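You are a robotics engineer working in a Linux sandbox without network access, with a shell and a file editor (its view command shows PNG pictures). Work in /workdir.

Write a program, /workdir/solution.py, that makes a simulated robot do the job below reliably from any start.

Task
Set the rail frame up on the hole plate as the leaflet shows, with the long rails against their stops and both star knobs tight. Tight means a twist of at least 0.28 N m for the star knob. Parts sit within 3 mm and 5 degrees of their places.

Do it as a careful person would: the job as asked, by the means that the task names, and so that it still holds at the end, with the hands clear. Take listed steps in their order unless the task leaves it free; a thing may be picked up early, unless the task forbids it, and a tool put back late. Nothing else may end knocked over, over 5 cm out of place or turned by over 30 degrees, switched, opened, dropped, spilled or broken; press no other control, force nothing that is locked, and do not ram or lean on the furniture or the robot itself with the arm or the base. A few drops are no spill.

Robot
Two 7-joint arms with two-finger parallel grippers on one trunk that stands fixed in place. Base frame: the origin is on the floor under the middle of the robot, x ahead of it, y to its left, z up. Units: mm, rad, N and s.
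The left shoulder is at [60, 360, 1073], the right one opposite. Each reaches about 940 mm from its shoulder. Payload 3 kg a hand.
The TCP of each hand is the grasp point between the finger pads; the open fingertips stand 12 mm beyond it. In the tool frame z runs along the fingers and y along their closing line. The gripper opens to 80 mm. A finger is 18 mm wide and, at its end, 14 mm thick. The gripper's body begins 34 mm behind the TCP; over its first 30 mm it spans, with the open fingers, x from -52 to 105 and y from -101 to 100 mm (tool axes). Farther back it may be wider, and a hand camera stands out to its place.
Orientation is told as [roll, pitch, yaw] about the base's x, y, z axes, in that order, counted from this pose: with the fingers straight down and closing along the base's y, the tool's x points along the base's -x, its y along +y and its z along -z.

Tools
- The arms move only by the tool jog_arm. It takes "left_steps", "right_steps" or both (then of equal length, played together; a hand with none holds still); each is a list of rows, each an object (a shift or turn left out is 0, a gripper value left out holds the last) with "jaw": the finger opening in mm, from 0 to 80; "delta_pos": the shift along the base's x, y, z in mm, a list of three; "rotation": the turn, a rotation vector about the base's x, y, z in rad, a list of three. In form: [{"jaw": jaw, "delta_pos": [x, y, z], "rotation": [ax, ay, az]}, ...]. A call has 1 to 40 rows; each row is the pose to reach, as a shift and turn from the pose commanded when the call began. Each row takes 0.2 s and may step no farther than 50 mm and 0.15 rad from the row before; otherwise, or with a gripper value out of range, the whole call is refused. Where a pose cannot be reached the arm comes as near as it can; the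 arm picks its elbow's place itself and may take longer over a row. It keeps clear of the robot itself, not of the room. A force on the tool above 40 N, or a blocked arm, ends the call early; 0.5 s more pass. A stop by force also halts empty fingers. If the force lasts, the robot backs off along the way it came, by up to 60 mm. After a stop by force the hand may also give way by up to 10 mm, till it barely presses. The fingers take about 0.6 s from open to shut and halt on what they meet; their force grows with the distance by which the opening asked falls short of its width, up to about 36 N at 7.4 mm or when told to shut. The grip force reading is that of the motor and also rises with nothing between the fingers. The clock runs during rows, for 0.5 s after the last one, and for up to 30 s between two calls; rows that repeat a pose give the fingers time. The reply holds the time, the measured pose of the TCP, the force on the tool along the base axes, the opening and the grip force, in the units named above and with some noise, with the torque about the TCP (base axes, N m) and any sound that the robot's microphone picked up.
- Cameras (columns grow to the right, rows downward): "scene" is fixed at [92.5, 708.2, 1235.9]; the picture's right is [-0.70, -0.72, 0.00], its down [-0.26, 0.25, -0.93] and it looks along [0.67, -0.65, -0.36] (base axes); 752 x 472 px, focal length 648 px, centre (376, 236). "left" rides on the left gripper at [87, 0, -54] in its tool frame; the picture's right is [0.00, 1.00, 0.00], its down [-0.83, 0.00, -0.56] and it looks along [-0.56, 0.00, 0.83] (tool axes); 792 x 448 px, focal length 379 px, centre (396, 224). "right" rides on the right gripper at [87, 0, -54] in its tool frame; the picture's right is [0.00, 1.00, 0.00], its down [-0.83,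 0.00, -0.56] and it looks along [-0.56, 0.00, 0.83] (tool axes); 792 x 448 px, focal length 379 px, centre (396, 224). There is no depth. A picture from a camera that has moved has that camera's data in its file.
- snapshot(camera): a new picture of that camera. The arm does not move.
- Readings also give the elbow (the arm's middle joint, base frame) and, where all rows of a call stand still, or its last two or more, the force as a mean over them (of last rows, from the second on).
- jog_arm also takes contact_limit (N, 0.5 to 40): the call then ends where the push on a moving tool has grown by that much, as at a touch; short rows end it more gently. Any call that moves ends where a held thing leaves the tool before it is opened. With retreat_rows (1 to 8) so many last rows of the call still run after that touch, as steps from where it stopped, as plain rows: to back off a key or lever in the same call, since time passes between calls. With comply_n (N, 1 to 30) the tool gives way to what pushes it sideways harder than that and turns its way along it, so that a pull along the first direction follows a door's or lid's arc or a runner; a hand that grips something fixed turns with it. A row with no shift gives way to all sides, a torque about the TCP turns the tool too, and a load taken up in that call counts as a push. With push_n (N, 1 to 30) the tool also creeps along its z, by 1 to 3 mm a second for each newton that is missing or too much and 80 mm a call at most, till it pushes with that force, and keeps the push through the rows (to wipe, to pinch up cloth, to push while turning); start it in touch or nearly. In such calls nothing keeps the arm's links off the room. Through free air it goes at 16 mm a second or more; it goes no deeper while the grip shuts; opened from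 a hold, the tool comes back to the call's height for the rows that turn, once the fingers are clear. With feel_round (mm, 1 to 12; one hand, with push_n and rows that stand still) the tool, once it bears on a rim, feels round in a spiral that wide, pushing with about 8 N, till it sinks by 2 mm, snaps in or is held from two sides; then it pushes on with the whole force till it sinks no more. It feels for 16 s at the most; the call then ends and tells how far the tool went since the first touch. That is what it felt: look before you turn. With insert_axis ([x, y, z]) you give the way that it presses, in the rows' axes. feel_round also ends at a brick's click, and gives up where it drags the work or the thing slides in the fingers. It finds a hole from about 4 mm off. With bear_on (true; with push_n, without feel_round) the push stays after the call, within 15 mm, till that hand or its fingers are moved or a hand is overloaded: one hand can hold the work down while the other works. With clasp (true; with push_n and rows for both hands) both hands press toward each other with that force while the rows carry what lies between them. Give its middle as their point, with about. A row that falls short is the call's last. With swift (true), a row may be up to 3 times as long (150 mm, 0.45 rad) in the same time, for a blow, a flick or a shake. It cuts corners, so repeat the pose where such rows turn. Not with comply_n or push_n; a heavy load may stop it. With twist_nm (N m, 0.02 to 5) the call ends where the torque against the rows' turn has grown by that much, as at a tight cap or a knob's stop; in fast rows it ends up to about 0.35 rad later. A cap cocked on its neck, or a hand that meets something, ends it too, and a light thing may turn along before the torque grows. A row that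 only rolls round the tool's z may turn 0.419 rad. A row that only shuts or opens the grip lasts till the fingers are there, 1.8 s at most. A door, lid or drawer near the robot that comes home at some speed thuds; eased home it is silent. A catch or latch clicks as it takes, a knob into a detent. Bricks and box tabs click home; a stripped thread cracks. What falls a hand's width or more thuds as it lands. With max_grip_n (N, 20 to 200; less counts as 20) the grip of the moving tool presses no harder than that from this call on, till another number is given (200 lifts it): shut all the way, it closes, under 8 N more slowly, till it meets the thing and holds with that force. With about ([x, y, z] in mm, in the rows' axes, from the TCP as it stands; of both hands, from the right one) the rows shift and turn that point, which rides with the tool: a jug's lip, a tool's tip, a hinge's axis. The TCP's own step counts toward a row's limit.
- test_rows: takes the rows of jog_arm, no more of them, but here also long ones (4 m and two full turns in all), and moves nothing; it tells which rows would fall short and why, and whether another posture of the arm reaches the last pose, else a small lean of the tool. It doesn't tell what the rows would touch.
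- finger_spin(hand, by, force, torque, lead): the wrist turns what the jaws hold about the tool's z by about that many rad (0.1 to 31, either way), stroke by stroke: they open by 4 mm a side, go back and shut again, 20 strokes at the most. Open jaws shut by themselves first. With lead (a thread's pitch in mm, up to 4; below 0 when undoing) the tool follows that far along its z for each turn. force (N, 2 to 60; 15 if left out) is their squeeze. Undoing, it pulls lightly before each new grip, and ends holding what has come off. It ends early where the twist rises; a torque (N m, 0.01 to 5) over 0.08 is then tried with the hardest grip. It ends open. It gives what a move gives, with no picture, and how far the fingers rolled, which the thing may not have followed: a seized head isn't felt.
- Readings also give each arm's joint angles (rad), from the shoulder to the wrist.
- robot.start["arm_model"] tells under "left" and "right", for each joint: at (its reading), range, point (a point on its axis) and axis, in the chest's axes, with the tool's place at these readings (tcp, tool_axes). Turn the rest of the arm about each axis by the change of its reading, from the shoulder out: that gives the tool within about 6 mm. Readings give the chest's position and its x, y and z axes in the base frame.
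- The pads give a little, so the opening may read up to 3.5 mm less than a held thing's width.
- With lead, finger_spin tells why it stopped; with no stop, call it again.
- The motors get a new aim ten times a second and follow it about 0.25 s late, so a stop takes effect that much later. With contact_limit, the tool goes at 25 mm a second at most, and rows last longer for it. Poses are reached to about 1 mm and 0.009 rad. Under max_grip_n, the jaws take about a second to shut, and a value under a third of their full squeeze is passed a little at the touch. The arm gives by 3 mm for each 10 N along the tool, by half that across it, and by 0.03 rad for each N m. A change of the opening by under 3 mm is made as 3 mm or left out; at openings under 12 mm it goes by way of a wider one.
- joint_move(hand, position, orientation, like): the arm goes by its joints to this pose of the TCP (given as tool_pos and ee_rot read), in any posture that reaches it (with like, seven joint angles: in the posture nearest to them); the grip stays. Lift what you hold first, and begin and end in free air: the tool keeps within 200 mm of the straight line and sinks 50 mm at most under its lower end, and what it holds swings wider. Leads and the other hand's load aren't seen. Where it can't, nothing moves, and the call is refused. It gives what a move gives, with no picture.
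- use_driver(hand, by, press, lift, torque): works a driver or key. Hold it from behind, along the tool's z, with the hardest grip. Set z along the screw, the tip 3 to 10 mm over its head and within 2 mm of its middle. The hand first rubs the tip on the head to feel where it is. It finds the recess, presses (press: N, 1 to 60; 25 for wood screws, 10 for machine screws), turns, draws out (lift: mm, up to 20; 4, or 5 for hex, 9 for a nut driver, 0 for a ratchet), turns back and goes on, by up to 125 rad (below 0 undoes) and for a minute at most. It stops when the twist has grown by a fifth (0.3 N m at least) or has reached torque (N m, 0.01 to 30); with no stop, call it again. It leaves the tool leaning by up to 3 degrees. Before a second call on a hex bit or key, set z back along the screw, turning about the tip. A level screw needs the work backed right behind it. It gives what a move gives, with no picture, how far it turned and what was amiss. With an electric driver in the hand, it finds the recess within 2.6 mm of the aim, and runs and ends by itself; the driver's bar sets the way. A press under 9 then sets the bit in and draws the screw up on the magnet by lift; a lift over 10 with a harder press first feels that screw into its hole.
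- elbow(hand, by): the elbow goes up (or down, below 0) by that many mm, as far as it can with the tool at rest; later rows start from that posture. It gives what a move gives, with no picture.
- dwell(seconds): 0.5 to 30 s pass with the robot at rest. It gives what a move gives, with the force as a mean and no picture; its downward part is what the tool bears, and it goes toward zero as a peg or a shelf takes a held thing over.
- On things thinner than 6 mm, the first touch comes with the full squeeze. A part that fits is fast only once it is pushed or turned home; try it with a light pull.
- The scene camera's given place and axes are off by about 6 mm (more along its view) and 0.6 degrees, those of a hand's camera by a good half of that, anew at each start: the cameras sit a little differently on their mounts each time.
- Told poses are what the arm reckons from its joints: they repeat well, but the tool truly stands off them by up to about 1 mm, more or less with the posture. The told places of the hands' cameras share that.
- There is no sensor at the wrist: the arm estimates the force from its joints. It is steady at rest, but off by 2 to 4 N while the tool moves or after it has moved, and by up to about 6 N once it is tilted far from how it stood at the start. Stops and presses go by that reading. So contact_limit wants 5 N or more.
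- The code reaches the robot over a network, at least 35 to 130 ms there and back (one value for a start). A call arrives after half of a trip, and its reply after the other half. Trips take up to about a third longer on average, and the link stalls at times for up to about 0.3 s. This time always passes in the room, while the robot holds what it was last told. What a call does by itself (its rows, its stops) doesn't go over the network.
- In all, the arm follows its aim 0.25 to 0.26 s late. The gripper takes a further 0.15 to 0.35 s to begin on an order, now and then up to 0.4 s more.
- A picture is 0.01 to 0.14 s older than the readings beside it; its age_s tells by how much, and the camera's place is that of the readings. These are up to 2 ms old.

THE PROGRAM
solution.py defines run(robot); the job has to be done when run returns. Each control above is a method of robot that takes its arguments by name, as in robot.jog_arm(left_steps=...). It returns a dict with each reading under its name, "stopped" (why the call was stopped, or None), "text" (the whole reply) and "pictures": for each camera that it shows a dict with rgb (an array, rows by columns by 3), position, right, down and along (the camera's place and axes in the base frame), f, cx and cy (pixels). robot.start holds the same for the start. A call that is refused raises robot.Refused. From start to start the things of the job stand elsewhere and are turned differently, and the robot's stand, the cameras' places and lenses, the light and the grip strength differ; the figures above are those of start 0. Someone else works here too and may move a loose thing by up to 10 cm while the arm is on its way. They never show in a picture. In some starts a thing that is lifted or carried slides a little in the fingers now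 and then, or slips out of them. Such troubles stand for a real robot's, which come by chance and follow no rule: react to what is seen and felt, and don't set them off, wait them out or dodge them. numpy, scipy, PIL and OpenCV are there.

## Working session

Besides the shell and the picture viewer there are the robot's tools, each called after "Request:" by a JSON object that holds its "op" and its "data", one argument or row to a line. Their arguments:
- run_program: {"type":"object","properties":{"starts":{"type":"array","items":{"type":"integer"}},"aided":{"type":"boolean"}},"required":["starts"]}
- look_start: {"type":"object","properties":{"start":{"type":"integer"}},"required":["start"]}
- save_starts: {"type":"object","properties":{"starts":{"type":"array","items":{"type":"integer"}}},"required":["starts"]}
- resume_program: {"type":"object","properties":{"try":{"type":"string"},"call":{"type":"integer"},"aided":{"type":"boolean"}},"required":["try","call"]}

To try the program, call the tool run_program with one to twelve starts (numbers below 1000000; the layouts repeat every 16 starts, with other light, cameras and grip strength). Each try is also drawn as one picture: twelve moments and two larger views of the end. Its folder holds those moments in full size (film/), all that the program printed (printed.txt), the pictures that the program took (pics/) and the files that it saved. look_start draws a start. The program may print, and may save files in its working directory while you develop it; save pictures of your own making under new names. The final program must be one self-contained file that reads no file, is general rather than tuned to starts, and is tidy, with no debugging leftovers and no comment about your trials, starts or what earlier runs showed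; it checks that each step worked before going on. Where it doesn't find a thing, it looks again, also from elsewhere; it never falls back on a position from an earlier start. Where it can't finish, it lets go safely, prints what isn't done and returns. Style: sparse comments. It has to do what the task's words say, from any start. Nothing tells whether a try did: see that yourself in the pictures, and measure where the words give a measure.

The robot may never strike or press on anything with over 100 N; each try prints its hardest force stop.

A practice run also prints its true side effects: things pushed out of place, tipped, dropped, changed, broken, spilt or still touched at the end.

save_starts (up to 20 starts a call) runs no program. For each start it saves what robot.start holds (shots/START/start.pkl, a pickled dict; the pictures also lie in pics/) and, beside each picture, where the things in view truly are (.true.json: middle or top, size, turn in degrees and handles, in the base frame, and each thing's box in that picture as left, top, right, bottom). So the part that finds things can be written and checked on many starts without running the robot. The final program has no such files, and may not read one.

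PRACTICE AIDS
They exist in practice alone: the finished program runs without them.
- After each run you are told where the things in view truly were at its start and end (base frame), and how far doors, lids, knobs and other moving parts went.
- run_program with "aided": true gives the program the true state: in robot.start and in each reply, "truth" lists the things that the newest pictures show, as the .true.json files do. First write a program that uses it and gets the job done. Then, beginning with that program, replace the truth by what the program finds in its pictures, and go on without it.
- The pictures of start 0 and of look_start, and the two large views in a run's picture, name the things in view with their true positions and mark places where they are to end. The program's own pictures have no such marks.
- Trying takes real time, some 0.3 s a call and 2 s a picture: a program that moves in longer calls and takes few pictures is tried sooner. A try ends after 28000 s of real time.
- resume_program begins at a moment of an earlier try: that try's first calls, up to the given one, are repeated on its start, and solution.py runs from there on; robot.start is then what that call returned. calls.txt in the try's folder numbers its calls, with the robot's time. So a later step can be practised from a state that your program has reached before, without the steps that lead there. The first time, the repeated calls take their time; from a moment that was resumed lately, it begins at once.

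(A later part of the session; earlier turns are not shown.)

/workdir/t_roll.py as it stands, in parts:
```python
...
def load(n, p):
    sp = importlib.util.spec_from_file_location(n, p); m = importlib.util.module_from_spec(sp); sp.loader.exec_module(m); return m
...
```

```bash
cd /workdir && sed -n 1175,1480p solution.py
```

```text
        self.other(hand).park()
        hand.travel(pose([np.clip(x - 30, -230, 90), y, height], aim(0, tilt)), jaw=80)
        return hand.look()

    def spot(self, pictures, but=None):
        """Gives the parts whose places are not known yet those that the pictures show, the surest first."""
        def missing(shape):
            return [part for part in self.parts if part.shape is shape and part.pose is None and part.lost is None]

        finds = [(shape, *find) for shape in KIT if shape is not but and missing(shape) for picture in pictures
                 for find in sightings(picture, shape, [stored(shape)], resting())]
        for shape, T, score in sorted(finds, key=lambda find: (find[0] is RACK) - find[2]):
            if shape is RACK and sum(part.shape in PEGS and apart(part.pose, T) < 85 for part in self.known()) < 5:
                continue
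            if missing(shape) and score > 0.45 and convincing(shape, score) and not self.overlaps(shape, T):
                missing(shape)[0].pose = T

    def survey(self):
        self.find_plate()
        pictures = []
        for hand in (self.right, self.left):
            self.other(hand).park()
            self.calibrate(hand)
            for y in (-30, 60, -120):
                if self.leaflet.pose is None:
                    self.leaflet.pose = find_leaflet(self.overview(40, y, tilt=0.8, hand=hand))
            pictures += [self.overview(x, y * hand.side) for x, y in ((60, 350), (-80, 350), (-170, 190))]
        self.spot(pictures)
        for x, y in ((-150, 470), (0, 470), (0, 230), (-170, 0), (0, -230), (0, -470), (-150, -470)):
            if any(part.pose is None for part in self.parts):
                self.spot([self.overview(x, y)])

    def refind(self, picture, part):
        """Measures a part anew; false if the picture does not show it where it was."""
        T, score = locate([picture], part.shape, part.pose, resting(), self.covers(part.pose, part))
        found = convincing(part.shape, score) and (score > 0.55 or coloured_right(picture, part.shape, T))
        if found:
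            part.pose = T
        return found

    def coloured_like(self, shape):
        """Points on the known things whose colour could be taken for that of a part's core."""
        kinds = (LEAFLET, PIN) if shape is PIN else (LEAFLET, POST, KNOB, BAR)
        return [apply(part.pose, part.shape.cloud) for part in self.known() if part.shape in kinds] + [YELLOW_EDGE]

    def matches(self, picture, shape, rests, spread, least):
        for T, score in sightings(picture, shape, rests, spread):
            middle = apply(T, shape.height / 2 * UP)
            sight = middle + np.linspace(-0.5, 0.5, 80)[:, None] * (picture.eye - middle)
            twin = any(part.shape is shape and shape.depth(apply(inverse(part.pose), sight)).max() > 0
                       for part in self.known())
            if score > least and not twin and not self.overlaps(shape, raised(T, 4), score):
                yield T

    def suspects(self, picture, shape, near):
        """Where a picture may show a part: as it is stored, then by its colour, then on any level."""
        yield from self.matches(picture, shape, [stored(shape)], resting(), 0.55)
        if shape.core:
            cores = picture.on_level(colour_patches(picture, shape, self.coloured_like(shape)), 0.0)
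            yield from sorted((pose(core - shape.core * UP) for core in cores), key=lambda T: apart(T, near))
        rests = [np.eye(4), shape.on_side()] if isinstance(shape, Block) else [np.eye(4)]
        stray = [raised(rest, level) for rest in rests for level in (TABLE + 2, 0, 30)]
        yield from self.matches(picture, shape, [stored(shape), *stray], resting(20.0, 5.0, 0.1), 0.33)

    def examine(self, picture, part, guess):
        """A suspect's pose and merit, with pictures from two more sides; less where it was sought in vain before."""
        shape, (x, y, _) = part.shape, apply(guess, part.shape.height / 2 * UP)
        hand, covers = self.hands_by(y)[0], self.covers(guess, part)
        pictures = [picture] + [self.overview(x, y + aside, CRUISE, hand=hand) for aside in (-60, 60)]
        finds = [triangulate(pictures, shape, guess, covers)]
        if shape.core:
            finds.append(tumbled(pictures, shape, guess, self.coloured_like(shape), covers))
        elif shape is WASHER:
            finds.append(on_edge(pictures, shape, guess))
        elif finds[0][1] < 0.6:
            finds.append(triangulate(pictures, shape, rolled_over(shape, finds[0][0]), covers))
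        T, score = max(finds, key=lambda found: found[1])
        coloured = sum(coloured_right(picture, shape, T) for picture in pictures) > 1
        possible = self.supported(shape, T) and not self.overlaps(shape, T, score)
        doubt = 0.08 * sum(apart(T, before) < 10 for before in part.finds)
        return T, (score - doubt) * (convincing(shape, score) and coloured and possible)

    def review(self, picture, but):
        """Brings the places of the other loose things up to date."""
        for other in self.parts:
            if other.pose is not None and other.place is None and in_view(picture, other.shape, other.pose) > 0.95:
                if not self.refind(picture, other):
                    other.pose = None
        self.spot([picture], but)

    def search(self, part, near):
        """Looks for a part, first round the place where it was, then all over the table.

        A weak match is taken only after more and more views have shown nothing better.
        """
        part.lose(near)
        places = itertools.product((70, -50, -170), (-470, -310, -150, 0, 150, 310, 470))
        places = [near[:2, 3], *sorted(places, key=lambda xy: np.linalg.norm(xy - near[:2, 3]))]
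        tried, best, merit = [], None, 0.0
        for count, (x, y) in enumerate(places):
            wanted = (0.42 if part.shape in PEGS else 0.55 if isinstance(part.shape, Turned) else 0.65) - 0.015 * count
            picture = self.overview(x, y)
            self.review(picture, part.shape)
            fresh = (T for T in self.suspects(picture, part.shape, near) if T[0, 3] > -270
                     and sum(apart(T, before) < 12 for before in tried) < 2)
            for guess in itertools.islice(fresh, 3):
                tried.append(guess)
                best, merit = max((best, merit), self.examine(picture, part, guess), key=lambda found: found[1])
                if merit > wanted:
                    break
            if merit > wanted:
                for other in filter(Part(part.shape, best).clashes, self.known()):
                    other.pose = None
                part.pose, part.lost = best, None
                part.finds.append(best)
                return self.spot([picture])
        raise Trouble(f'the {part.shape.name} was not found')


# ---------------------------------------------------------------- moving a part

# Shifts along the pads, for a part that does not go in where it was seen to fit.
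PROBES = (0, 0, 1.3, -1.3, 2.6, -2.6)


class Fitter(Bench):
    """Takes single parts from where they lie to where they belong."""

    def plan(self, part, start, place, grips, margin=MARGIN):
        """How to take a part to a place in one grip: (hand, grip, tool at the start, tool at the place)."""
        here, there = self.cloud(start, part), self.cloud(place, part)
        for hand in self.hands_by(start[1, 3]):
            best, least = None, np.inf
            for grip in sorted(grips, key=lambda grip: grip.cost):
                if grip.cost >= least:
                    break
                cost, take = best_tool(hand, start, part.shape, grip, here, margin)
                if grip.cost + cost < least:
                    more, put = best_tool(hand, place, part.shape, grip, there)
                    if grip.cost + cost + more < least:
                        best, least = (hand, grip, take, put), grip.cost + cost + more
            if best:
                return best
        return None

    def close_on(self, hand, part, grip, tool):
        """Shuts the fingers; true if they then hold something as wide as the part."""
        if abs(hand.set_jaw(0) - grip.width + 1) > 2.6:
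            hand.set_jaw(grip.jaw)
            return False
        hand.grip = shifted(inverse(tool) @ part.pose, (inverse(hand.tool) @ tool)[:3, 3] * [1, 0, 1])
        hand.part, hand.width, hand.source, part.pose = part, grip.width, (part.pose, tool), None
        return True

    def approach(self, hand, part, tool, jaw):
        """Goes above a pose and measures the part once more; false if it is not as it was thought to be.

        The fingers may hide much of it, so a part that other views have just shown unmoved is trusted.
        """
        self.other(hand).park()
        before, confirmed, part.confirmed = part.pose, part.confirmed, False
        hand.travel(raised(tool, 42), jaw=jaw)
        if not self.refind(hand.look(), part) and not confirmed:
            self.search(part, before)
            part.confirmed = apart(before, part.pose) < 3
            return False
        return apart(before, part.pose) < 4 and askew(before, part.pose) < 0.12

    def gets_down(self, hand, tool, slack, **gently):
        """Lowers the fingers to a pose; if something stops them short of it, that spot is kept in mind."""
        if hand.feel_to(tool, **gently) < slack:
            return True
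        tips = lattice(0, np.array([-1, 1]) * (hand.read('opening') / 2 + 7), 12)
        self.felt = np.vstack([self.felt, apply(hand.tool, tips)])
        return False

    def grasp(self, hand, part, grip, tool):
        """Closes the fingers on a part; false, with the part's place brought up to date, if that fails."""
        before = part.pose
        if not self.approach(hand, part, tool, grip.jaw):
            return False
        tool = part.pose @ inverse(before) @ tool
        hand.settle(raised(tool, 20), within=1.0)
        if self.gets_down(hand, tool, 2.5) and self.close_on(hand, part, grip, tool):
            return True
        hand.move(raised(tool, 42), step=20)
        self.search(part, part.pose)
        return False

    def lift(self, part, plan):
        hand, grip, take, _ = plan
        if self.grasp(hand, part, grip, take):
            self.felt = self.felt[:0]
            hand.move(raised(hand.tool, 27), step=9)
        return bool(hand.part)

    def carry(self, hand, T):
        """Takes the held part to a pose, no higher than it takes to clear what lies on the way."""
        def cells(points):
            return tuple(np.clip(points[:, :2] / 5 + 150, 0, 299).astype(int).T)

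        if sum(part.pose is None for part in self.parts) == 1:
            points, ground = self.obstacles(hand.part), np.zeros((300, 300))
            np.maximum.at(ground, cells(points), points[:, 2])
            ground = cv2.dilate(ground, np.ones((9, 9), np.uint8))
            body = np.vstack([apply(hand.grip, hand.part.shape.cloud), hand_cloud(np.eye(4), hand.width)])
            way = [hand.tool] + [hand.within_reach(P) for P in hand.between(hand.tool, T, 22)]
            bodies = (apply(raised(P, -P[2, 3]), body) for P in way)
            gap = 12 + 0.04 * hand.part.shape.length
            needed = np.minimum([(ground[cells(points)] + gap - points[:, 2]).max() for points in bodies], CRUISE)
            needed[[0, -1]] = np.maximum(needed[[0, -1]], [hand.tool[2, 3], T[2, 3]])
            rows = np.arange(len(way))
            heights = (needed - 12 * np.maximum(np.abs(rows[:, None] - rows) - 1, 0)).max(1)
            way = [raised(P, z - P[2, 3]) for P, z in zip(way, heights)]
            if hand.move(way[0], *way, way[-1], T) not in (None, 'out of reach'):
                raise Setback(f'the {hand.part.shape.name} met something on its way')
        if hand.miss(T) > 4:
            hand.travel(T)

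    def held_over(self, hand, place):
        """The tool's pose that puts the held part on a place in the grip that it has, or None."""
        grip, above = Grip(hand.width, 0, 0), raised(place, 3)
        grip.tool = inverse(hand.grip)
        cost, put = best_tool(hand, above, hand.part.shape, grip, self.cloud(above, hand.part))
        return raised(put, -3) if cost < np.inf else None

    def fetch(self, part, place, upright=False):
        """Takes a part up in a grip that suits its place; returns the hand and its pose at that place."""
        shape = part.shape
        usual = [grip for grip in GRIPS[shape] if grip.square and (not upright or grip.tool[2, 2] < -0.999)]

        def plan_from(T):
            fallen = lean(T) > 0.6
            return self.plan(part, T, place, usual) or fallen and self.plan(part, T, T, FALLEN_GRIPS[shape])

        for _ in range(10):
            plan = plan_from(part.pose)
            if not plan:
                helped = self.relay(part, plan_from) or self.nudge(part, plan_from)
                if not (helped or self.relay(part, plan_from, TIGHT)):
                    self.felt = self.felt[:0]
                    part.lose(part.pose)
                    raise Setback(f'there is no way to grip the {shape.name}')
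            elif self.lift(part, plan):
                hand, grip, _, put = plan
                if grip not in usual:
                    hand = self.hand_over(hand, part, place)
                    put = self.held_over(hand, place)
                if put is not None and (not upright or put[2, 2] < -0.999):
                    return hand, put
                self.put_aside(hand)
        raise Setback(f'the {shape.name} could not be taken')

    def free_spots(self, part, fallen=False):
        """Places where a part may be set down for a while: upright, and if it has fallen also on its side."""
        shape = part.shape
        levels, yaws = [(x, y, TABLE) for x in (-182, -205) for y in (-10, -70, 50, -130, 110, -190, 170)], [QUARTER]
        if shape.length < 100:
            levels, yaws = levels + [(-70, 0, 0), (60, 0, 0)], yaws + [0]
        if shape in PEGS:
            spots = [pose([x, y, -20]) for x in (-100, -50) for y in (-25, 25)]
        else:
            spots = [pose(level, turn(z=yaw)) for level in levels for yaw in yaws]
        if fallen:
            lying = shifted(shape.on_side(), -apply(shape.on_side(), shape.height / 2 * UP) * [1, 1, 0])
            spots += [pose(level, turn(z=yaw + end)) @ lying for level in levels for yaw in yaws for end in (0, np.pi)]
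        return [T for T in spots if self.room(part, T) > 5]

    def any_grips(self, part, T, margin=MARGIN):
        """All the grips in which one of the hands could take a part that lay at T."""
        shape, here = part.shape, self.cloud(T, part)
        return [grip for grip in GRIPS[shape] + FALLEN_GRIPS[shape] + MAKESHIFT_GRIPS[shape]
                if any(best_tool(hand, T, shape, grip, here, margin)[0] < np.inf for hand in self.hands)]

    def relay(self, part, suits, margin=MARGIN):
        """Moves a part in any grip to a spot that suits the next one; false if there is no way to one."""
        grips = self.any_grips(part, part.pose, margin)
        for spot in self.free_spots(part, fallen=lean(part.pose) > 0.6):
            plan = apart(spot, part.pose) > 5 and self.plan(part, part.pose, spot, grips, margin)
            if plan and suits(spot):
                if self.lift(part, plan):
                    self.set_down(plan[0], spot, plan[3])
                return True
        return False

    def hooks(self, part, on_top):
        """Ways to draw a part aside with the shut fingertips: (hand, tool, shift, on_top), the shortest first."""
        around, own = np.split(self.cloud(part.pose, part), [-len(part.shape.cloud)])
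        snug = min(self.room(part, part.pose) - 0.5, 1.0)

        def free(hand, tool):
            return hand.reaches(tool) and clearance(tool, 0, around, TABLE + 4) > 0 and self.open_above(part, tool)

        for way, angle in itertools.product((20, 32, 45, 70), bearing(own) + AROUND):
            shift = -way * turn(z=angle)[:, 0]
            if (own.mean(0) + shift)[0] > -205 and all(self.room(part, shifted(part.pose, k * shift)) > snug
                                                       for k in (0.5, 1)):
                tools = (from_above if on_top else from_behind)(part.shape, own, angle)
                for hand, tool in itertools.product(self.hands_by(own[0, 1]), tools):
                    if all(free(hand, shifted(tool, k * shift + 4 * UP * (not on_top))) for k in (0, 0.5, 1)):
                        yield hand, tool, shift, on_top
                        break

    def nudge(self, part, suits):
        """Draws a part out to where it suits a grip, or tips a washer off its edge; false if there is no way to."""
        def leads_to(test):
```

```bash
cd /workdir && python - <<'E'
from PIL import Image, ImageDraw
import json
d='runs/040_start361/pics/'
names=['415_right','421_left','427_left','434_left','439_left','444_left']
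M=Image.new('RGB',(792*2,448*3))
for i,n in enumerate(names):
    im=Image.open(d+n+'.png').convert('RGB'); ImageDraw.Draw(im).text((5,5),n,fill=(255,255,0)); M.paste(im,((i%2)*792,(i//2)*448))
    print(n, json.load(open(d+n+'.json')))
M.save('/tmp/m.png')
E
sed -n 1480,1853p solution.py
```

```text
415_right {'position': [800.2, -30.4, 1004.9], 'right': [-0.0013, -1.0, 0.0034], 'down': [-0.995, 0.0016, 0.0999], 'along': [-0.0999, -0.0032, -0.995], 'f': 379.2, 'cx': 396.0, 'cy': 224.0, 'age_s': 0.091}
421_left {'position': [792.2, 427.4, 862.2], 'right': [0.2667, -0.9638, -0.0034], 'down': [-0.7935, -0.2217, 0.5668], 'along': [-0.547, -0.1485, -0.8239], 'f': 379.2, 'cx': 396.0, 'cy': 224.0, 'age_s': 0.102}
427_left {'position': [863.4, 34.2, 923.5], 'right': [-0.2276, -0.9737, -0.0019], 'down': [-0.8055, 0.1871, 0.5624], 'along': [-0.5472, 0.1296, -0.8269], 'f': 379.2, 'cx': 396.0, 'cy': 224.0, 'age_s': 0.084}
434_left {'position': [788.3, 140.9, 905.0], 'right': [0.995, -0.0992, 0.0115], 'down': [-0.0881, -0.8165, 0.5706], 'along': [-0.0472, -0.5688, -0.8211], 'f': 379.2, 'cx': 396.0, 'cy': 224.0, 'age_s': 0.085}
439_left {'position': [855.3, 94.3, 901.4], 'right': [0.4562, -0.8898, 0.0136], 'down': [-0.7408, -0.3712, 0.5599], 'along': [-0.4931, -0.2655, -0.8285], 'f': 379.2, 'cx': 396.0, 'cy': 224.0, 'age_s': 0.099}
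444_left {'position': [755.2, 136.4, 898.4], 'right': [0.9555, 0.2943, -0.0171], 'down': [0.2524, -0.7867, 0.5633], 'along': [0.1523, -0.5426, -0.8261], 'f': 379.2, 'cx': 396.0, 'cy': 224.0, 'age_s': 0.1}
        def leads_to(test):
            return next((hook for hook in hooks if test(shifted(before, hook[2]))), None)

        before, hooks = part.pose, [*self.hooks(part, on_top=False), *self.hooks(part, on_top=True)]
        if not hooks:
            return False
        if part.shape is WASHER and lean(before) > 1.2:
            hand, tool, shift, on_top = max(hooks, key=lambda hook: abs(unit(hook[2]) @ before[:3, 2]).round(1))
        else:
            hand, tool, shift, on_top = (leads_to(suits) or leads_to(lambda T: self.any_grips(part, T))
                                         or min(hooks, key=lambda hook: hook[2][0]))
        if self.approach(hand, part, tool, jaw=0):
            tool = part.pose @ inverse(before) @ tool
            hand.settle(raised(tool, 10 + 10 * isinstance(part.shape, Turned)))
            down = self.gets_down(hand, tool, 8, step=2, force=6)
            if down and on_top:
                hand.play([{}] * 3, push_n=7)
                hand.move(shifted(hand.tool, shift), step=3, push_n=7, contact_limit=12)
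            elif down:
                hand.feel_to(shifted(hand.tool, shift), step=4, force=12)
            hand.move(raised(hand.tool, 30), step=10)
            self.search(part, shifted(before, shift))
        return True

    def hand_over(self, giver, part, place):
        """Rights a part that was taken as it lay, by passing it to the other hand; returns that hand.

        That hand takes it in a grip in which it can set it on its place, or at least down.
        """
        taker, shape, below = self.other(giver), part.shape, self.cloud(pose([-70, 0, TABLE]), part)
        giver.grip = held_at(giver.look(), shape, giver.grip)
        for spots in ([place], self.free_spots(part)):
            goals = [(raised(T, 3), self.cloud(raised(T, 3), part)) for T in spots]
            grips = [grip for grip in GRIPS[shape] if grip.square
                     and any(best_tool(taker, T, shape, grip, cloud, 2)[0] < np.inf for T, cloud in goals)]
            plan = meeting(giver, taker, grips, below)
            if plan:
                break
        else:
            raise Setback(f'the {part.shape.name} cannot be passed from hand to hand')
        given, tool, grip = plan
        self.carry(giver, given)
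        tool = giver.tool @ inverse(given) @ tool
        taker.travel(drawn_back(tool, 130), jaw=grip.jaw)
        taker.move(drawn_back(tool, 30), step=25)
        where = giver.tool @ giver.grip
        part.pose = where
        passed = taker.feel_to(tool) < 2.5 and self.close_on(taker, part, grip, tool)
        empty, part.pose, taker.source = giver if passed else taker, None, None
        empty.part = None
        empty.set_jaw(empty.read('opening') + 11 * passed)
        empty.move(drawn_back(empty.tool, 30), step=8)
        empty.move(drawn_back(empty.tool, 100))
        empty.park()
        if not passed:
            raise Setback(f'the other hand did not get hold of the {part.shape.name}')
        return taker

    def aimed(self, hand, place):
        """The tool's pose that puts the held part on a place, by a fresh look at both."""
        picture = hand.look()
        hand.grip = held_at(picture, hand.part.shape, hand.grip)
        offset = plate_offset(picture)
        return shifted(turned_like(place, hand.tool @ hand.grip, hand.part.shape), offset) @ inverse(hand.grip)

    def thread_on(self, hand, place, put, entry):
        """Lowers the held part into a hole or slot, or over a stud, that it meets `entry` above its place.

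        A fingertip may meet the bar under a washer, which then slides down the rest of the stud by itself.
        """
        slack = 7.5 if hand.part.shape is WASHER else 3
        self.carry(hand, raised(put, entry + 12))
        for probe in PROBES:
            tool = self.aimed(hand, place)
            first = shifted(tool, probe * unit(np.cross(tool[:3, 1], UP)))
            hand.settle(raised(first, entry + 4))
            if hand.feel_to(raised(first, entry - 6), step=2.0) < 2.5 and hand.feel_to(first, step=3.5) < slack:
                return
            hand.move(raised(tool, entry + 12), step=8)
        raise Setback(f'the {hand.part.shape.name} does not go into its place')

    def let_go(self, hand):
        part, hand.part = hand.part, None
        part.pose = hand.tool @ hand.grip
        hand.set_jaw(hand.width + 11)
        hand.move(raised(hand.tool, 42), step=15)

    def set_down(self, hand, spot, put):
        part = hand.part
        if part.shape in PEGS and lean(spot) < 0.3:
            self.thread_on(hand, spot, put, 20)
        else:
            self.carry(hand, raised(put, 25))
            hand.feel_to(self.aimed(hand, spot), step=3.5, force=7)
        self.let_go(hand)
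        part.pose = turned_like(spot, part.pose, part.shape)
        if not self.refind(hand.look(), part):
            self.search(part, spot)

    def put_aside(self, hand):
        """Sets what a hand holds down on a free spot, or else where it came from."""
        part = hand.part
        for spot in self.free_spots(part, fallen=True):
            put = self.held_over(hand, spot)
            if put is not None:
                return self.set_down(hand, spot, put)
        if hand.source is None:
            raise Trouble(f'there is no room to set the {part.shape.name} down')
        self.set_down(hand, *hand.source)

    def measure(self, picture, part, place, rise=2.0):
        """How far a part is seen to be off its place: a shift and a turn, endless if it is not seen there."""
        shape = part.shape
        guess = turned_like(place, part.pose, shape)
        T, score = locate([picture], shape, guess, resting(1.5, rise), self.covers(place, part))
        shift, twist = T[:3, 3] - place[:3, 3] - plate_offset(picture), wrap(heading(T) - heading(guess))
        if not convincing(shape, score):
            return np.full(3, np.inf), np.inf
        part.pose = shifted(spun(guess, twist), shift * (np.abs(shift) > 1.5))
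        return shift, twist * isinstance(shape, Block)

    def sits(self, picture, part, place):
        shift, twist = self.measure(picture, part, place)
        return np.abs(shift).max() < 2.2 and abs(twist) < 0.07

    def bring(self, part, place, entry):
        """Sets a part on a place and makes sure, by a second look if need be, that it sits there."""
        hand, put = self.fetch(part, place)
        self.thread_on(hand, place, put, entry)
        self.let_go(hand)
        if not self.sits(hand.look(), part, place):
            if not self.sits(self.overview(*place[:2, 3], CRUISE, hand=hand), part, place):
                part.lose(place)
                raise Setback(f'the {part.shape.name} does not sit on its place')


# ---------------------------------------------------------------- the job

PIN_HOLES = ((100, 125), (-100, -125), (-100, 125), (50, 175), (-50, 175), (100, -125))
RAIL_X, END_STOP, KNOB_SEAT = 67.5, 162.5, 50.0
KNOB_TWIST = 0.5  # N m, well over the 0.28 that counts as tight


def rail_at(x, y, skew=0.0, roll=0.0):
    """A long rail's pose on the plate with its left end at (x, y), that end swung away by `skew`."""
    return pose([x, y, 0], turn(z=QUARTER - skew) @ turn(x=roll)) @ pose([-LONG_RAIL.length / 2, 0, 0])


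class Job(Fitter):
    def steps(self):
        sides = list(zip(('left', 'right'), STUDS))
        steps = [('finding the parts', self.survey)]
        steps += [(f'stop pin {n}', self.set_part, PIN, pose([*xy, -20])) for n, xy in enumerate(PIN_HOLES, 1)]
        steps += [('earth post', self.set_part, POST, pose([0, -175, -20]))]
        steps += [(f'{side} short rail', self.set_part, SHORT_RAIL, stud) for side, stud in sides]
        steps += [('far long rail', self.set_far_rail), ('near long rail', self.set_near_rail),
                  ('long rails against their stops', self.seat_rails)]
        steps += [(f'{side} clamp bar', self.set_part, BAR, raised(stud, 30)) for side, stud in sides]
        steps += [(f'{side} washer', self.set_part, WASHER, raised(stud, 42)) for side, stud in sides]
        steps += [('long rails still against their stops', self.check_rails)]
        steps += [(f'{side} star knob', self.set_knob, stud) for side, stud in sides]
        return steps + [('the last check', self.inspect)]

    def persist(self, step, *arguments):
        for _ in range(6):
            try:
                for hand in self.hands:
                    if hand.part:
                        self.put_aside(hand)
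                return step(*arguments)
            except Setback as setback:
                print(f'Setback: {setback}.')
        raise Trouble('it failed six times')

    def loose(self, shape, axis=0):
        """The next part of a kind: one that went missing, else the nearest or the rightmost."""
        parts = [part for part in self.parts if part.shape is shape and part.place is None]
        for part in parts:
            if part.lost is not None:
                self.search(part, part.lost)
                return part
        if all(part.pose is None for part in parts):
            self.search(parts[0], np.eye(4))
        return min((part for part in parts if part.pose is not None), key=lambda part: part.pose[axis, 3])

    def placed(self, shape):
        return [part for part in self.parts if part.shape is shape and part.place is not None]

    def set_part(self, shape, place):
        part = self.loose(shape)
        self.bring(part, place, 20 if shape in PEGS else STUD.height - place[2, 3])
        part.place = place

    def set_far_rail(self):
        """The far slot's middle is out of reach, so the rail is laid into the slot's right end and slid on."""
        part = self.loose(LONG_RAIL, axis=1)
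        if abs(part.pose[0, 3] - RAIL_X) > 6 or abs(part.pose[2, 3]) > 3 or lean(part.pose) > 0.05:
            self.bring(part, rail_at(75.9, 8, 0.067), 38)
        self.slide(part, RAIL_X)
        part.place = rail_at(RAIL_X, END_STOP)

    def slide(self, part, x):
        """Takes a long rail by its right end and steers it past short rail and side pin to the end pin.

        Its inner edge is kept up, so that it does not catch in the plate's holes.
        """
        hand, grip, out = self.right, Grip(40, 28, 0.46, along=-151), np.sign(x)
        part.pose = turned_like(part.pose, rail_at(0, 0), LONG_RAIL)
        end = part.pose[1, 3] + LONG_RAIL.length / 2
        if not self.grasp(hand, part, grip, part.pose @ grip.tool):
            raise Setback('the long rail could not be gripped at its end')
        for aside, y, skew in ((3.5, 70, 0.02), (-1.0, 105, -0.002), (-0.5, 156, 0)):
            for roll in (0.025, 0.05, 0.08) if y > end else ():
                way = raised(rail_at(x + out * aside, y, out * skew, out * roll), 0.3 + 20 * roll) @ inverse(hand.grip)
                if hand.feel_to(way) < 3:
                    break
                hand.move(shifted(way, [0, hand.tool[1, 3] - way[1, 3] - 18, 0]), step=4)
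        hand.move(shifted(hand.tool, [0, 10, 0]), step=1.0, contact_limit=8)
        self.let_go(hand)
        part.pose = pose([*part.pose[:2, 3], 0], turn(z=heading(part.pose)))
        if part.pose[1, 3] + LONG_RAIL.length / 2 < END_STOP - 10:
            raise Setback('the long rail stuck on its way')

    def set_near_rail(self):
        part, place = self.loose(LONG_RAIL), rail_at(-RAIL_X - 0.6, END_STOP - 15)
        hand, put = self.fetch(part, place)
        self.thread_on(hand, place, put, 38)
        hand.move(shifted(hand.tool, [0.3, 8, 0.6]), step=4)
        hand.move(shifted(hand.tool, [0, 12, 0]), step=1.0, contact_limit=8)
        self.let_go(hand)
        part.place = rail_at(-RAIL_X, END_STOP)

    def rail_gaps(self):
        """How far each long rail is from its side pins, at the worse one, and from its end pin."""
        pictures, gaps = [self.overview(0, -10, 150)], {}
        for part in self.placed(LONG_RAIL):
            shift, twist = self.measure(pictures[0], part, part.place)
            if twist == np.inf:
                shift, twist = self.measure(self.overview(-30, -60, 190), part, part.place)
            if twist == np.inf or abs(shift[2]) > 3:
                raise Setback('a long rail is not seen in its slot')
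            gaps[part] = abs(shift[0]) + 125 * abs(twist), -shift[1]
        return gaps

    def push(self, start, way, jaw):
        """Sets the fingers down beside a rail and presses it slowly that way, till it gives no more."""
        hand = self.right
        hand.travel(raised(start, 25), jaw=jaw)
        if hand.feel_to(start) < 3:
            hand.move(shifted(start, way), step=0.6, contact_limit=10)
            hand.move(start, step=3)

    def seat_rails(self):
        for part, (_, short) in self.rail_gaps().items():
            x = part.place[0, 3]
            if short > 8:
                self.slide(part, x)
            self.push(pose([x, -186, 32], aim(0, 0.2)), [0, 14, 0], jaw=0)
        for part in self.placed(LONG_RAIL):
            self.push(pose([0, -25, 26], aim(-QUARTER, 0)), [7 * np.sign(part.place[0, 3]), 0, 0], jaw=60)
        if np.max(list(self.rail_gaps().values())) > 1.3:
            raise Setback('a long rail is not against its stops')

    def check_rails(self):
        if np.max(list(self.rail_gaps().values())) > 1.0:
            self.seat_rails()

    def set_knob(self, stud):
        """Runs a knob down till its twist ends the spin, then turns it with the hardest grip till it stands."""
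        part = next((part for part in self.placed(KNOB) if apart(part.place, stud) < 1), None) or self.start_knob(stud)
        hand = self.hands_by(stud[1, 3])[0]
        self.other(hand).park()
        for _ in range(9):
            self.straddle(hand, part)
            if self.spin(hand) and part.pose[2, 3] < KNOB_SEAT + 4:
                break
        self.straddle(hand, part)
        for _ in range(14):
            if self.firm_stroke(hand, part) < 0.08:
                hand.move(raised(hand.tool, 42), step=15)
                if abs(part.pose[2, 3] - KNOB_SEAT) < 2:
                    return
                break
        raise Setback('the star knob is not tight on its washer')

    def start_knob(self, stud):
        part, place = self.loose(KNOB), raised(stud, STUD.height)
        hand, put = self.fetch(part, place, upright=True)
        self.carry(hand, raised(put, 12))
        for _ in range(3):
            tool = self.aimed(hand, place)
            if lean(tool) < np.pi - 0.05 or hand.grip[2, 3] > KNOB.height + 1:
                raise Setback('the star knob has slid in the fingers')
            hand.settle(raised(tool, 3))
            hand.move(raised(tool, -7), step=1, contact_limit=6)
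            if hand.tool[2, 3] > tool[2, 3] - 2.7:
                hand.play([{}] * 2, push_n=8, feel_round=3)
            if hand.tool[2, 3] < tool[2, 3] - 2.7:
                hand.part, part.pose, part.place = None, hand.tool @ hand.grip, raised(stud, KNOB_SEAT)
                self.spin(hand)
                return part
            hand.move(raised(tool, 12), step=4)
        raise Setback('the star knob does not go over its stud')

    def spin(self, hand):
        return hand.call('finger_spin', hand=hand.name, by=14, force=20, torque=KNOB_TWIST, lead=1.5)

    def straddle(self, hand, part):
        """Measures how far down and round a knob is, and sets the open fingers to its lobes."""
        stud = raised(part.place, -KNOB_SEAT)
        if apart(hand.tool, stud) > 5:
            hand.travel(pose([*stud[:2, 3], CRUISE], aim(hand.side * QUARTER, 0)), jaw=62)
        for _ in range(2):
            picture = hand.look()
            guesses = [raised(spun(stud, heading(part.pose)), z) for z in (50, 54, 58, 62)]
            T, score = max((locate([picture], KNOB, T, resting(0.6, 3.0)) for T in guesses), key=lambda found: found[1])
            if score > 0.4:
                break
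            hand.move(spun(raised(hand.tool, 15), 0.4), step=15, jaw=62)
        else:
            part.lose(stud)
            raise Setback('the star knob is not on its stud')
        part.pose = raised(spun(stud, heading(T)), T[2, 3])
        tools = [spun(part.pose, angle) @ GRIPS[KNOB][0].tool for angle in spins(KNOB, GRIPS[KNOB][0])]
        tool = min(tools, key=lambda T: abs(hand.wrist(T)[1] - 0.85))
        hand.move(pose(hand.tool[:3, 3], tool[:3, :3]))
        if hand.feel_to(tool, step=4) > 2.5:
            raise Setback('the fingers do not get round the star knob')

    def firm_stroke(self, hand, part):
        """Turns a knob with the hardest grip; returns how far it is seen to have followed."""
        before = heading(part.pose)
        hand.play([{'jaw': 0.0}] * 2, max_grip_n=200)
        hand.play([{'rotation': [0, 0, -0.04 * row]} for row in range(1, 16)])
        hand.set_jaw(62)
        self.straddle(hand, part)
        return (before - heading(part.pose) + 0.15) % KNOB.period - 0.15

    def inspect(self):
        """Looks once more at everything that can be seen, from up to three sides."""
        doubtful = [part for shape in (PIN, POST, LONG_RAIL, BAR, KNOB) for part in self.placed(shape)]
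        for x, y in ((0, -100), (0, 100), (-70, 10), (60, -40)):
            if doubtful:
                picture = self.overview(x, y, 170)
                doubtful = [part for part in doubtful if not self.sits(picture, part, part.place)]
        if doubtful:
            raise Trouble('not seen in place: ' + ', '.join(part.shape.name for part in doubtful))

    def stand_down(self):
        """Leaves both hands empty and clear of the work."""
        for hand in self.hands:
            for action in (self.put_aside, self.lower_and_open, Hand.park):
                if hand.part or action is Hand.park:
                    try:
                        action(hand)
                    except (Trouble, hand.robot.Refused) as trouble:
                        print(f'While clearing away: {trouble}.')

    def lower_and_open(self, hand):
        hand.feel_to(raised(hand.tool, TABLE - hand.tool[2, 3]))
        self.let_go(hand)


def run(robot):
    job = Job(robot)
    steps = job.steps()
    try:
        while steps:
            job.persist(*steps[0][1:])
            steps.pop(0)
        print('The rail frame is set up, and both star knobs are tight.')
    except (Trouble, robot.Refused) as trouble:
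        print(f'Stopped: {trouble}. Not done: {", ".join(step[0] for step in steps)}.')
    job.stand_down()
```

View /tmp/m.png

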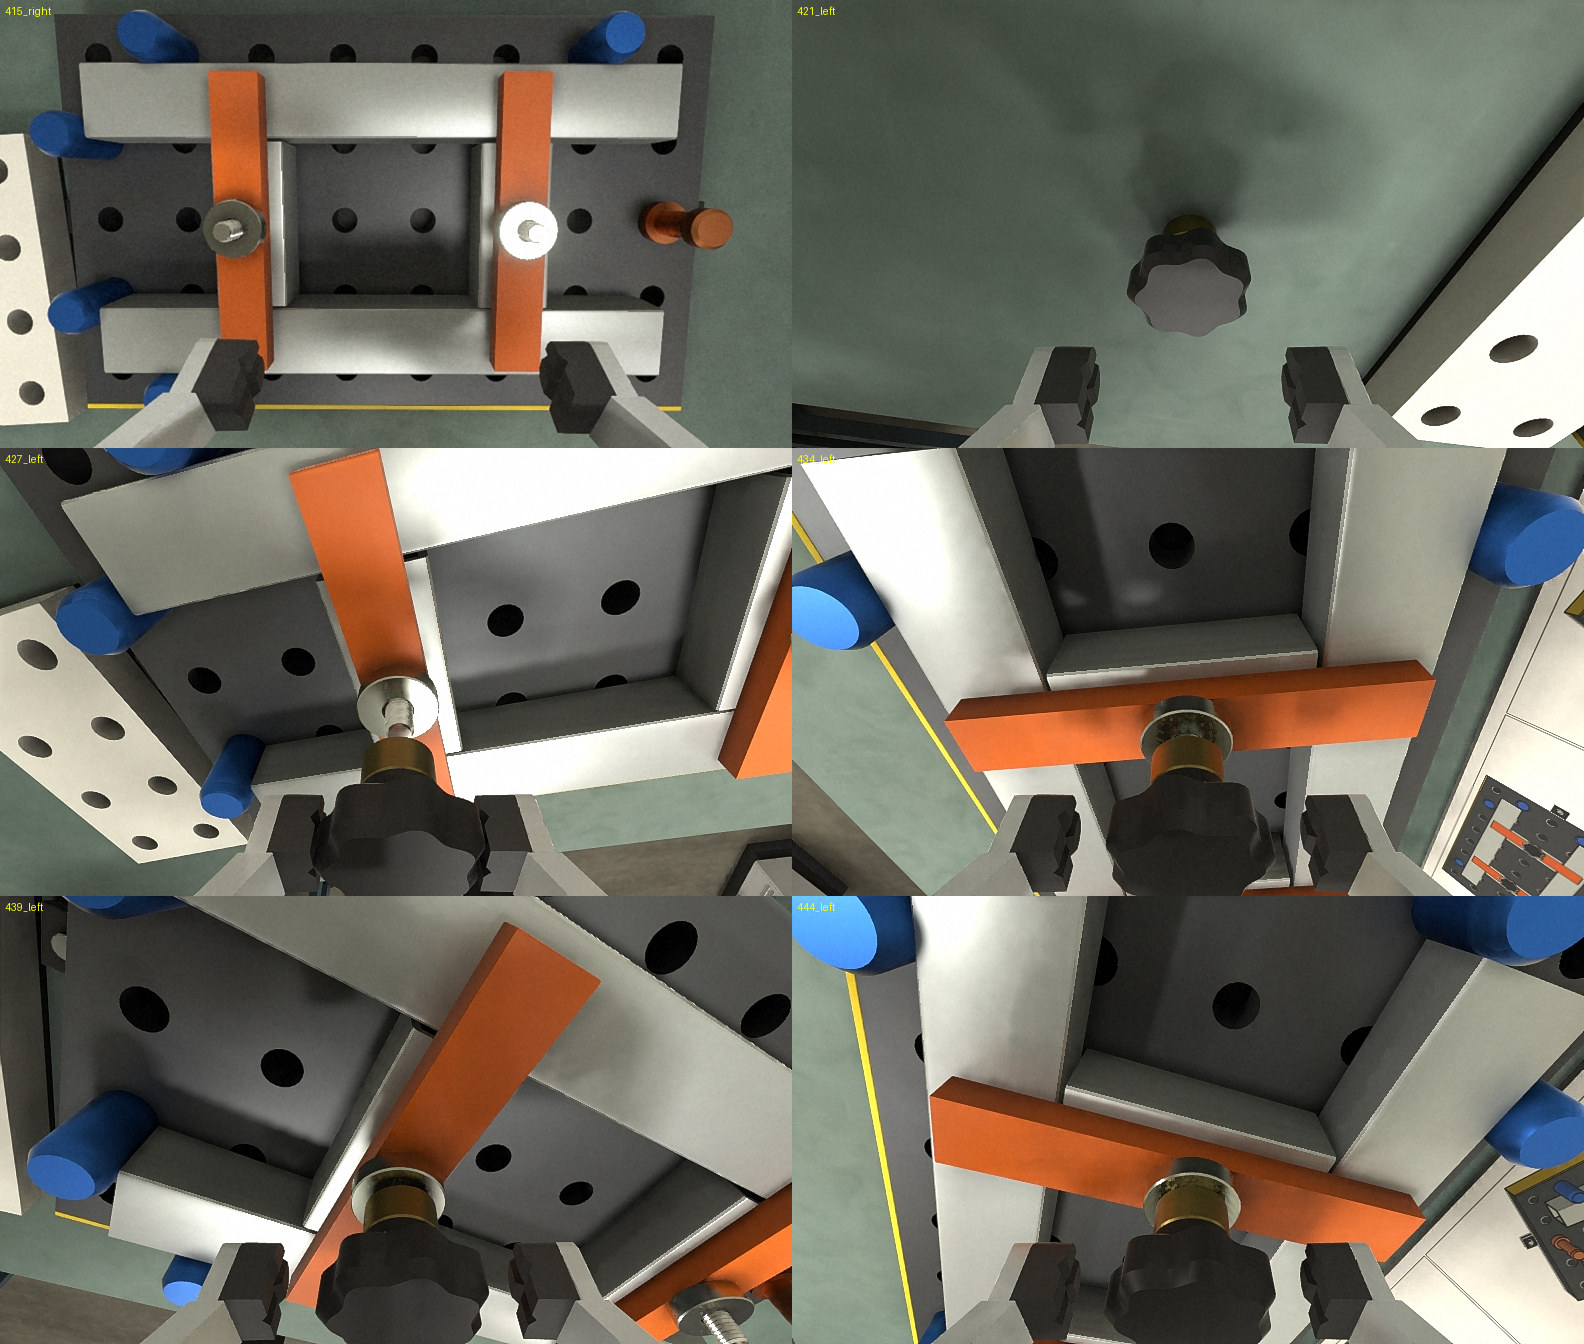

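```bash
cd /workdir && python - <<'E'
from PIL import Image, ImageDraw
import json
d='runs/040_start361/pics/'
names=['456_left','462_left','468_left','472_left','478_right','480_right']
M=Image.new('RGB',(792*2,448*3))
for i,n in enumerate(names):
    im=Image.open(d+n+'.png').convert('RGB'); ImageDraw.Draw(im).text((5,5),n,fill=(255,255,0)); M.paste(im,((i%2)*792,(i//2)*448))
    print(n, json.load(open(d+n+'.json')))
M.save('/tmp/m.png')
E
sed -n '/^class Hand/,/^# ---/p' solution.py
```

```text
456_left {'position': [816.2, 132.4, 898.4], 'right': [0.9078, -0.4194, -0.0017], 'down': [-0.3451, -0.7492, 0.5653], 'along': [-0.2384, -0.5126, -0.8249], 'f': 379.2, 'cx': 396.0, 'cy': 224.0, 'age_s': 0.091}
462_left {'position': [954.7, 332.1, 909.0], 'right': [-0.1429, -0.9898, 0.0032], 'down': [-0.9695, 0.1393, -0.2015], 'along': [0.1991, -0.0319, -0.9795], 'f': 379.2, 'cx': 396.0, 'cy': 224.0, 'age_s': 0.099}
468_left {'position': [612.9, -42.6, 892.3], 'right': [-0.6254, -0.7803, 0.007], 'down': [-0.7649, 0.6114, -0.2027], 'along': [0.1539, -0.1321, -0.9792], 'f': 379.2, 'cx': 396.0, 'cy': 224.0, 'age_s': 0.103}
472_left {'position': [612.5, -42.9, 935.3], 'right': [-0.6262, -0.7796, 0.0063], 'down': [-0.7643, 0.6121, -0.2032], 'along': [0.1545, -0.1321, -0.9792], 'f': 379.2, 'cx': 396.0, 'cy': 224.0, 'age_s': 0.1}
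478_right {'position': [618.0, -30.8, 1045.1], 'right': [-0.0006, -1.0, 0.0044], 'down': [-0.9949, 0.0011, 0.1011], 'along': [-0.1011, -0.0044, -0.9949], 'f': 379.2, 'cx': 396.0, 'cy': 224.0, 'age_s': 0.086}
480_right {'position': [630.7, -21.3, 1045.5], 'right': [-0.0012, -1.0, -0.0024], 'down': [-0.9955, 0.001, 0.0954], 'along': [-0.0954, 0.0024, -0.9955], 'f': 379.2, 'cx': 396.0, 'cy': 224.0, 'age_s': 0.081}
class Hand:
    def __init__(self, robot, name):
        self.robot, self.name = robot, name
        self.side = 1 if name == 'left' else -1
        self.plate = np.eye(4)
        self.mount = np.zeros(6)
        self.bias = np.zeros(3)
        self.reply = robot.start
        self.part = self.grip = self.width = self.source = None

    def read(self, key):
        return self.reply[f'{self.name}_{key}']

    @property
    def tool(self):
        R = Rotation.from_euler('xyz', self.read('ee_rot')).as_matrix() @ FINGERS_DOWN
        return inverse(self.plate) @ pose(np.array(self.read('tool_pos')) - self.bias, R)

    @property
    def shoulder(self):
        return apply(inverse(self.plate), [60.0, 360.0 * self.side, 1073.0])

    def look(self):
        raw = self.robot.snapshot(camera=self.name)['pictures'][self.name]
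        picture = Picture(raw, self.read('opening'), self.mount, self.plate)
        self.bias = self.bias + 0.3 * self.plate[:3, :3] @ (self.tool[:3, 3] - picture.tool[:3, 3])
        return picture

    def wrist(self, T):
        """How far the wrist is from the shoulder at a pose, and about how far its last joint is turned."""
        z = T[:3, 2]
        out = T[:3, 3] - 207 * z - self.shoulder
        radial = out - (out @ z) * z
        stretch = np.hypot(np.linalg.norm(radial) - 88, out @ z)
        roll = self.side * np.arctan2(radial @ T[:3, 1], -radial @ T[:3, 0])
        return stretch, 0.85 + wrap(roll - 0.85)

    def reaches(self, T, longest=713.0):
        stretch, roll = self.wrist(T)
        return stretch < longest and -2.05 < roll < 3.8

    def at_ease(self, T):
        """Whether a pose that leans far sideways leaves the wrist well bent and its last joint off its ends."""
        droop = np.tan(0.048 * np.sqrt(max(720 - self.wrist(T)[0], 0)))
        x, y, z = unit(unit(drawn_back(T, 207)[:3, 3] - self.shoulder) - droop * UP) @ T[:3, :3]
        return self.reaches(T) and z < 0.8 and abs(wrap(self.side * np.arctan2(y, -x) - 0.8)) < 2.55

    def within_reach(self, T):
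        """A pose in free air, drawn toward the shoulder as far as the arm needs."""
        beyond = max(0.0, self.wrist(T)[0] - 712)
        return shifted(T, 1.2 * beyond * unit((self.shoulder - T[:3, 3]) * [1, 1, 0]))

    def unwound(self, T):
        """A pose as place, yaw and lean, the yaw counted the way that the last joint allows."""
        z = T[:3, 2]
        swing = np.cross(-UP, z)
        swing = unit(swing) * np.arctan2(np.linalg.norm(swing), -z[2])
        yaw = heading(turn(*-swing) @ T[:3, :3] @ FINGERS_DOWN)
        out = T[:3, 3] - self.shoulder
        about = np.arctan2(out[1], out[0]) - self.side * self.wrist(T)[1]
        yaw = about + wrap(yaw - about)
        return np.r_[T[:3, 3], yaw, (turn(z=-yaw) @ swing)[:2]]

    def call(self, control, **arguments):
        self.reply = getattr(self.robot, control)(**arguments)
        stopped = self.reply['stopped']
        if self.part and (self.read('opening') < 8 or 'left the tool' in (stopped or '')):
            part, self.part = self.part, None
            part.lose(self.tool)
            self.set_jaw(self.width + 11)  # the shutting fingers may have caught it again by an edge
            raise Setback(f'the {part.shape.name} slipped out of the fingers')
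        return stopped

    def play(self, rows, **options):
        return self.call('jog_arm', **{f'{self.name}_steps': rows}, **options)

    def between(self, A, B, step):
        """Poses on the straight way from A to B, a row apart, with a gentle start and end."""
        a, b = self.unwound(A), self.unwound(B)
        way, angle = np.linalg.norm(b[:3] - a[:3]), abs(b[3] - a[3]) + np.linalg.norm(b[4:] - a[4:])
        count = int(max(way / step, angle / 0.125, (way + 140 * angle) / 45)) + 1
        shares = np.r_[0.5, np.arange(1.5, count), count] if count > 2 and step > 10 else np.arange(1, count + 1)
        stations = a + np.outer(shares / count, b - a)
        return [pose(x[:3], turn(z=x[3]) @ turn(x[4], x[5]) @ FINGERS_DOWN) for x in stations]

    def move(self, *poses, step=45.0, jaw=None, **options):
        """Goes through the poses in straight lines; returns why it stopped short, if it did."""
        start = self.tool
        rows = [T for A, B in zip((start, *poses), poses) for T in self.between(A, B, step)]
        rows = [self.within_reach(T) if T[2, 3] > CRUISE - 5 else T for T in rows + rows[-1:]]
        to_base = self.plate[:3, :3]
        while rows:
            batch, rows = rows[:40], rows[40:]
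            steps = [{'delta_pos': (to_base @ (T[:3, 3] - start[:3, 3])).tolist(),
                      'rotation': (to_base @ rotvec(T[:3, :3] @ start[:3, :3].T)).tolist(),
                      **({} if jaw is None else {'jaw': float(jaw)})} for T in batch]
            stopped = self.play(steps, **options)
            start = batch[-1]
            if stopped or self.miss(start) > 10 or askew(self.tool, start) > 0.1:
                return stopped or 'out of reach'
        return None

    def miss(self, T):
        return np.linalg.norm(self.tool[:3, 3] - T[:3, 3])

    def settle(self, T, within=0.6):
        for _ in range(3):
            touched = self.move(T, step=10, contact_limit=14) or self.tool[2, 3] > T[2, 3] + 2.5
            if touched or apart(self.tool, T) < within and askew(self.tool, T) < 0.008:
                break

    def travel(self, T, jaw=None):
        """Goes to a pose by way of a height that clears everything on the table."""
        T = self.within_reach(T) if T[2, 3] > CRUISE - 5 else T
        for attempt in range(4):
            if attempt == 2:
                self.unwind()
            here = self.tool
            near = apart(here, T) < 12 and askew(here, T) < 0.15
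            way = [] if near else [raised(P, CRUISE - P[2, 3]) for P in (here, T) if P[2, 3] < CRUISE - 5]
            if way and here[2, 3] < CRUISE - 5 and jaw is not None:
                self.move(way.pop(0))
            stopped = self.move(*way, T, jaw=jaw)
            if not stopped and self.miss(T) < 4:
                return
            if stopped not in (None, 'out of reach'):
                break
        raise Setback(f'the {self.name} hand did not get where it was sent')

    def unwind(self):
        """Brings an arm whose joints have run to their ends back into the posture in which it began."""
        here = self.tool
        self.move(raised(here, max(0, CRUISE - here[2, 3])), pose([-230, here[1, 3], 260], here[:3, :3]))
        if self.tool[2, 3] > CRUISE - 5:
            like = self.robot.start[f'{self.name}_joint angles']
            for reply in (self.reply, self.robot.start):
                position, orientation = reply[f'{self.name}_tool_pos'], reply[f'{self.name}_ee_rot']
                with contextlib.suppress(self.robot.Refused):
                    self.call('joint_move', hand=self.name, position=position, orientation=orientation, like=like)

    def feel_to(self, T, step=5.0, force=9.0):
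        """Moves gently till it is there or touches something; returns how far it is from the pose."""
        for _ in range(3):
            before = self.miss(T)
            if not self.move(T, step=step, contact_limit=force) or not 1.5 < self.miss(T) < before - 1.5:
                break
        return self.miss(T)

    def set_jaw(self, jaw):
        self.play([{'jaw': float(jaw)}] * 2)
        return self.read('opening')

    def park(self):
        T = pose([-310, 490 * self.side, 260], aim(self.side * -0.9, 0.1))
        if self.miss(T) > 20:
            self.travel(T)


# ---------------------------------------------------------------- grips
```

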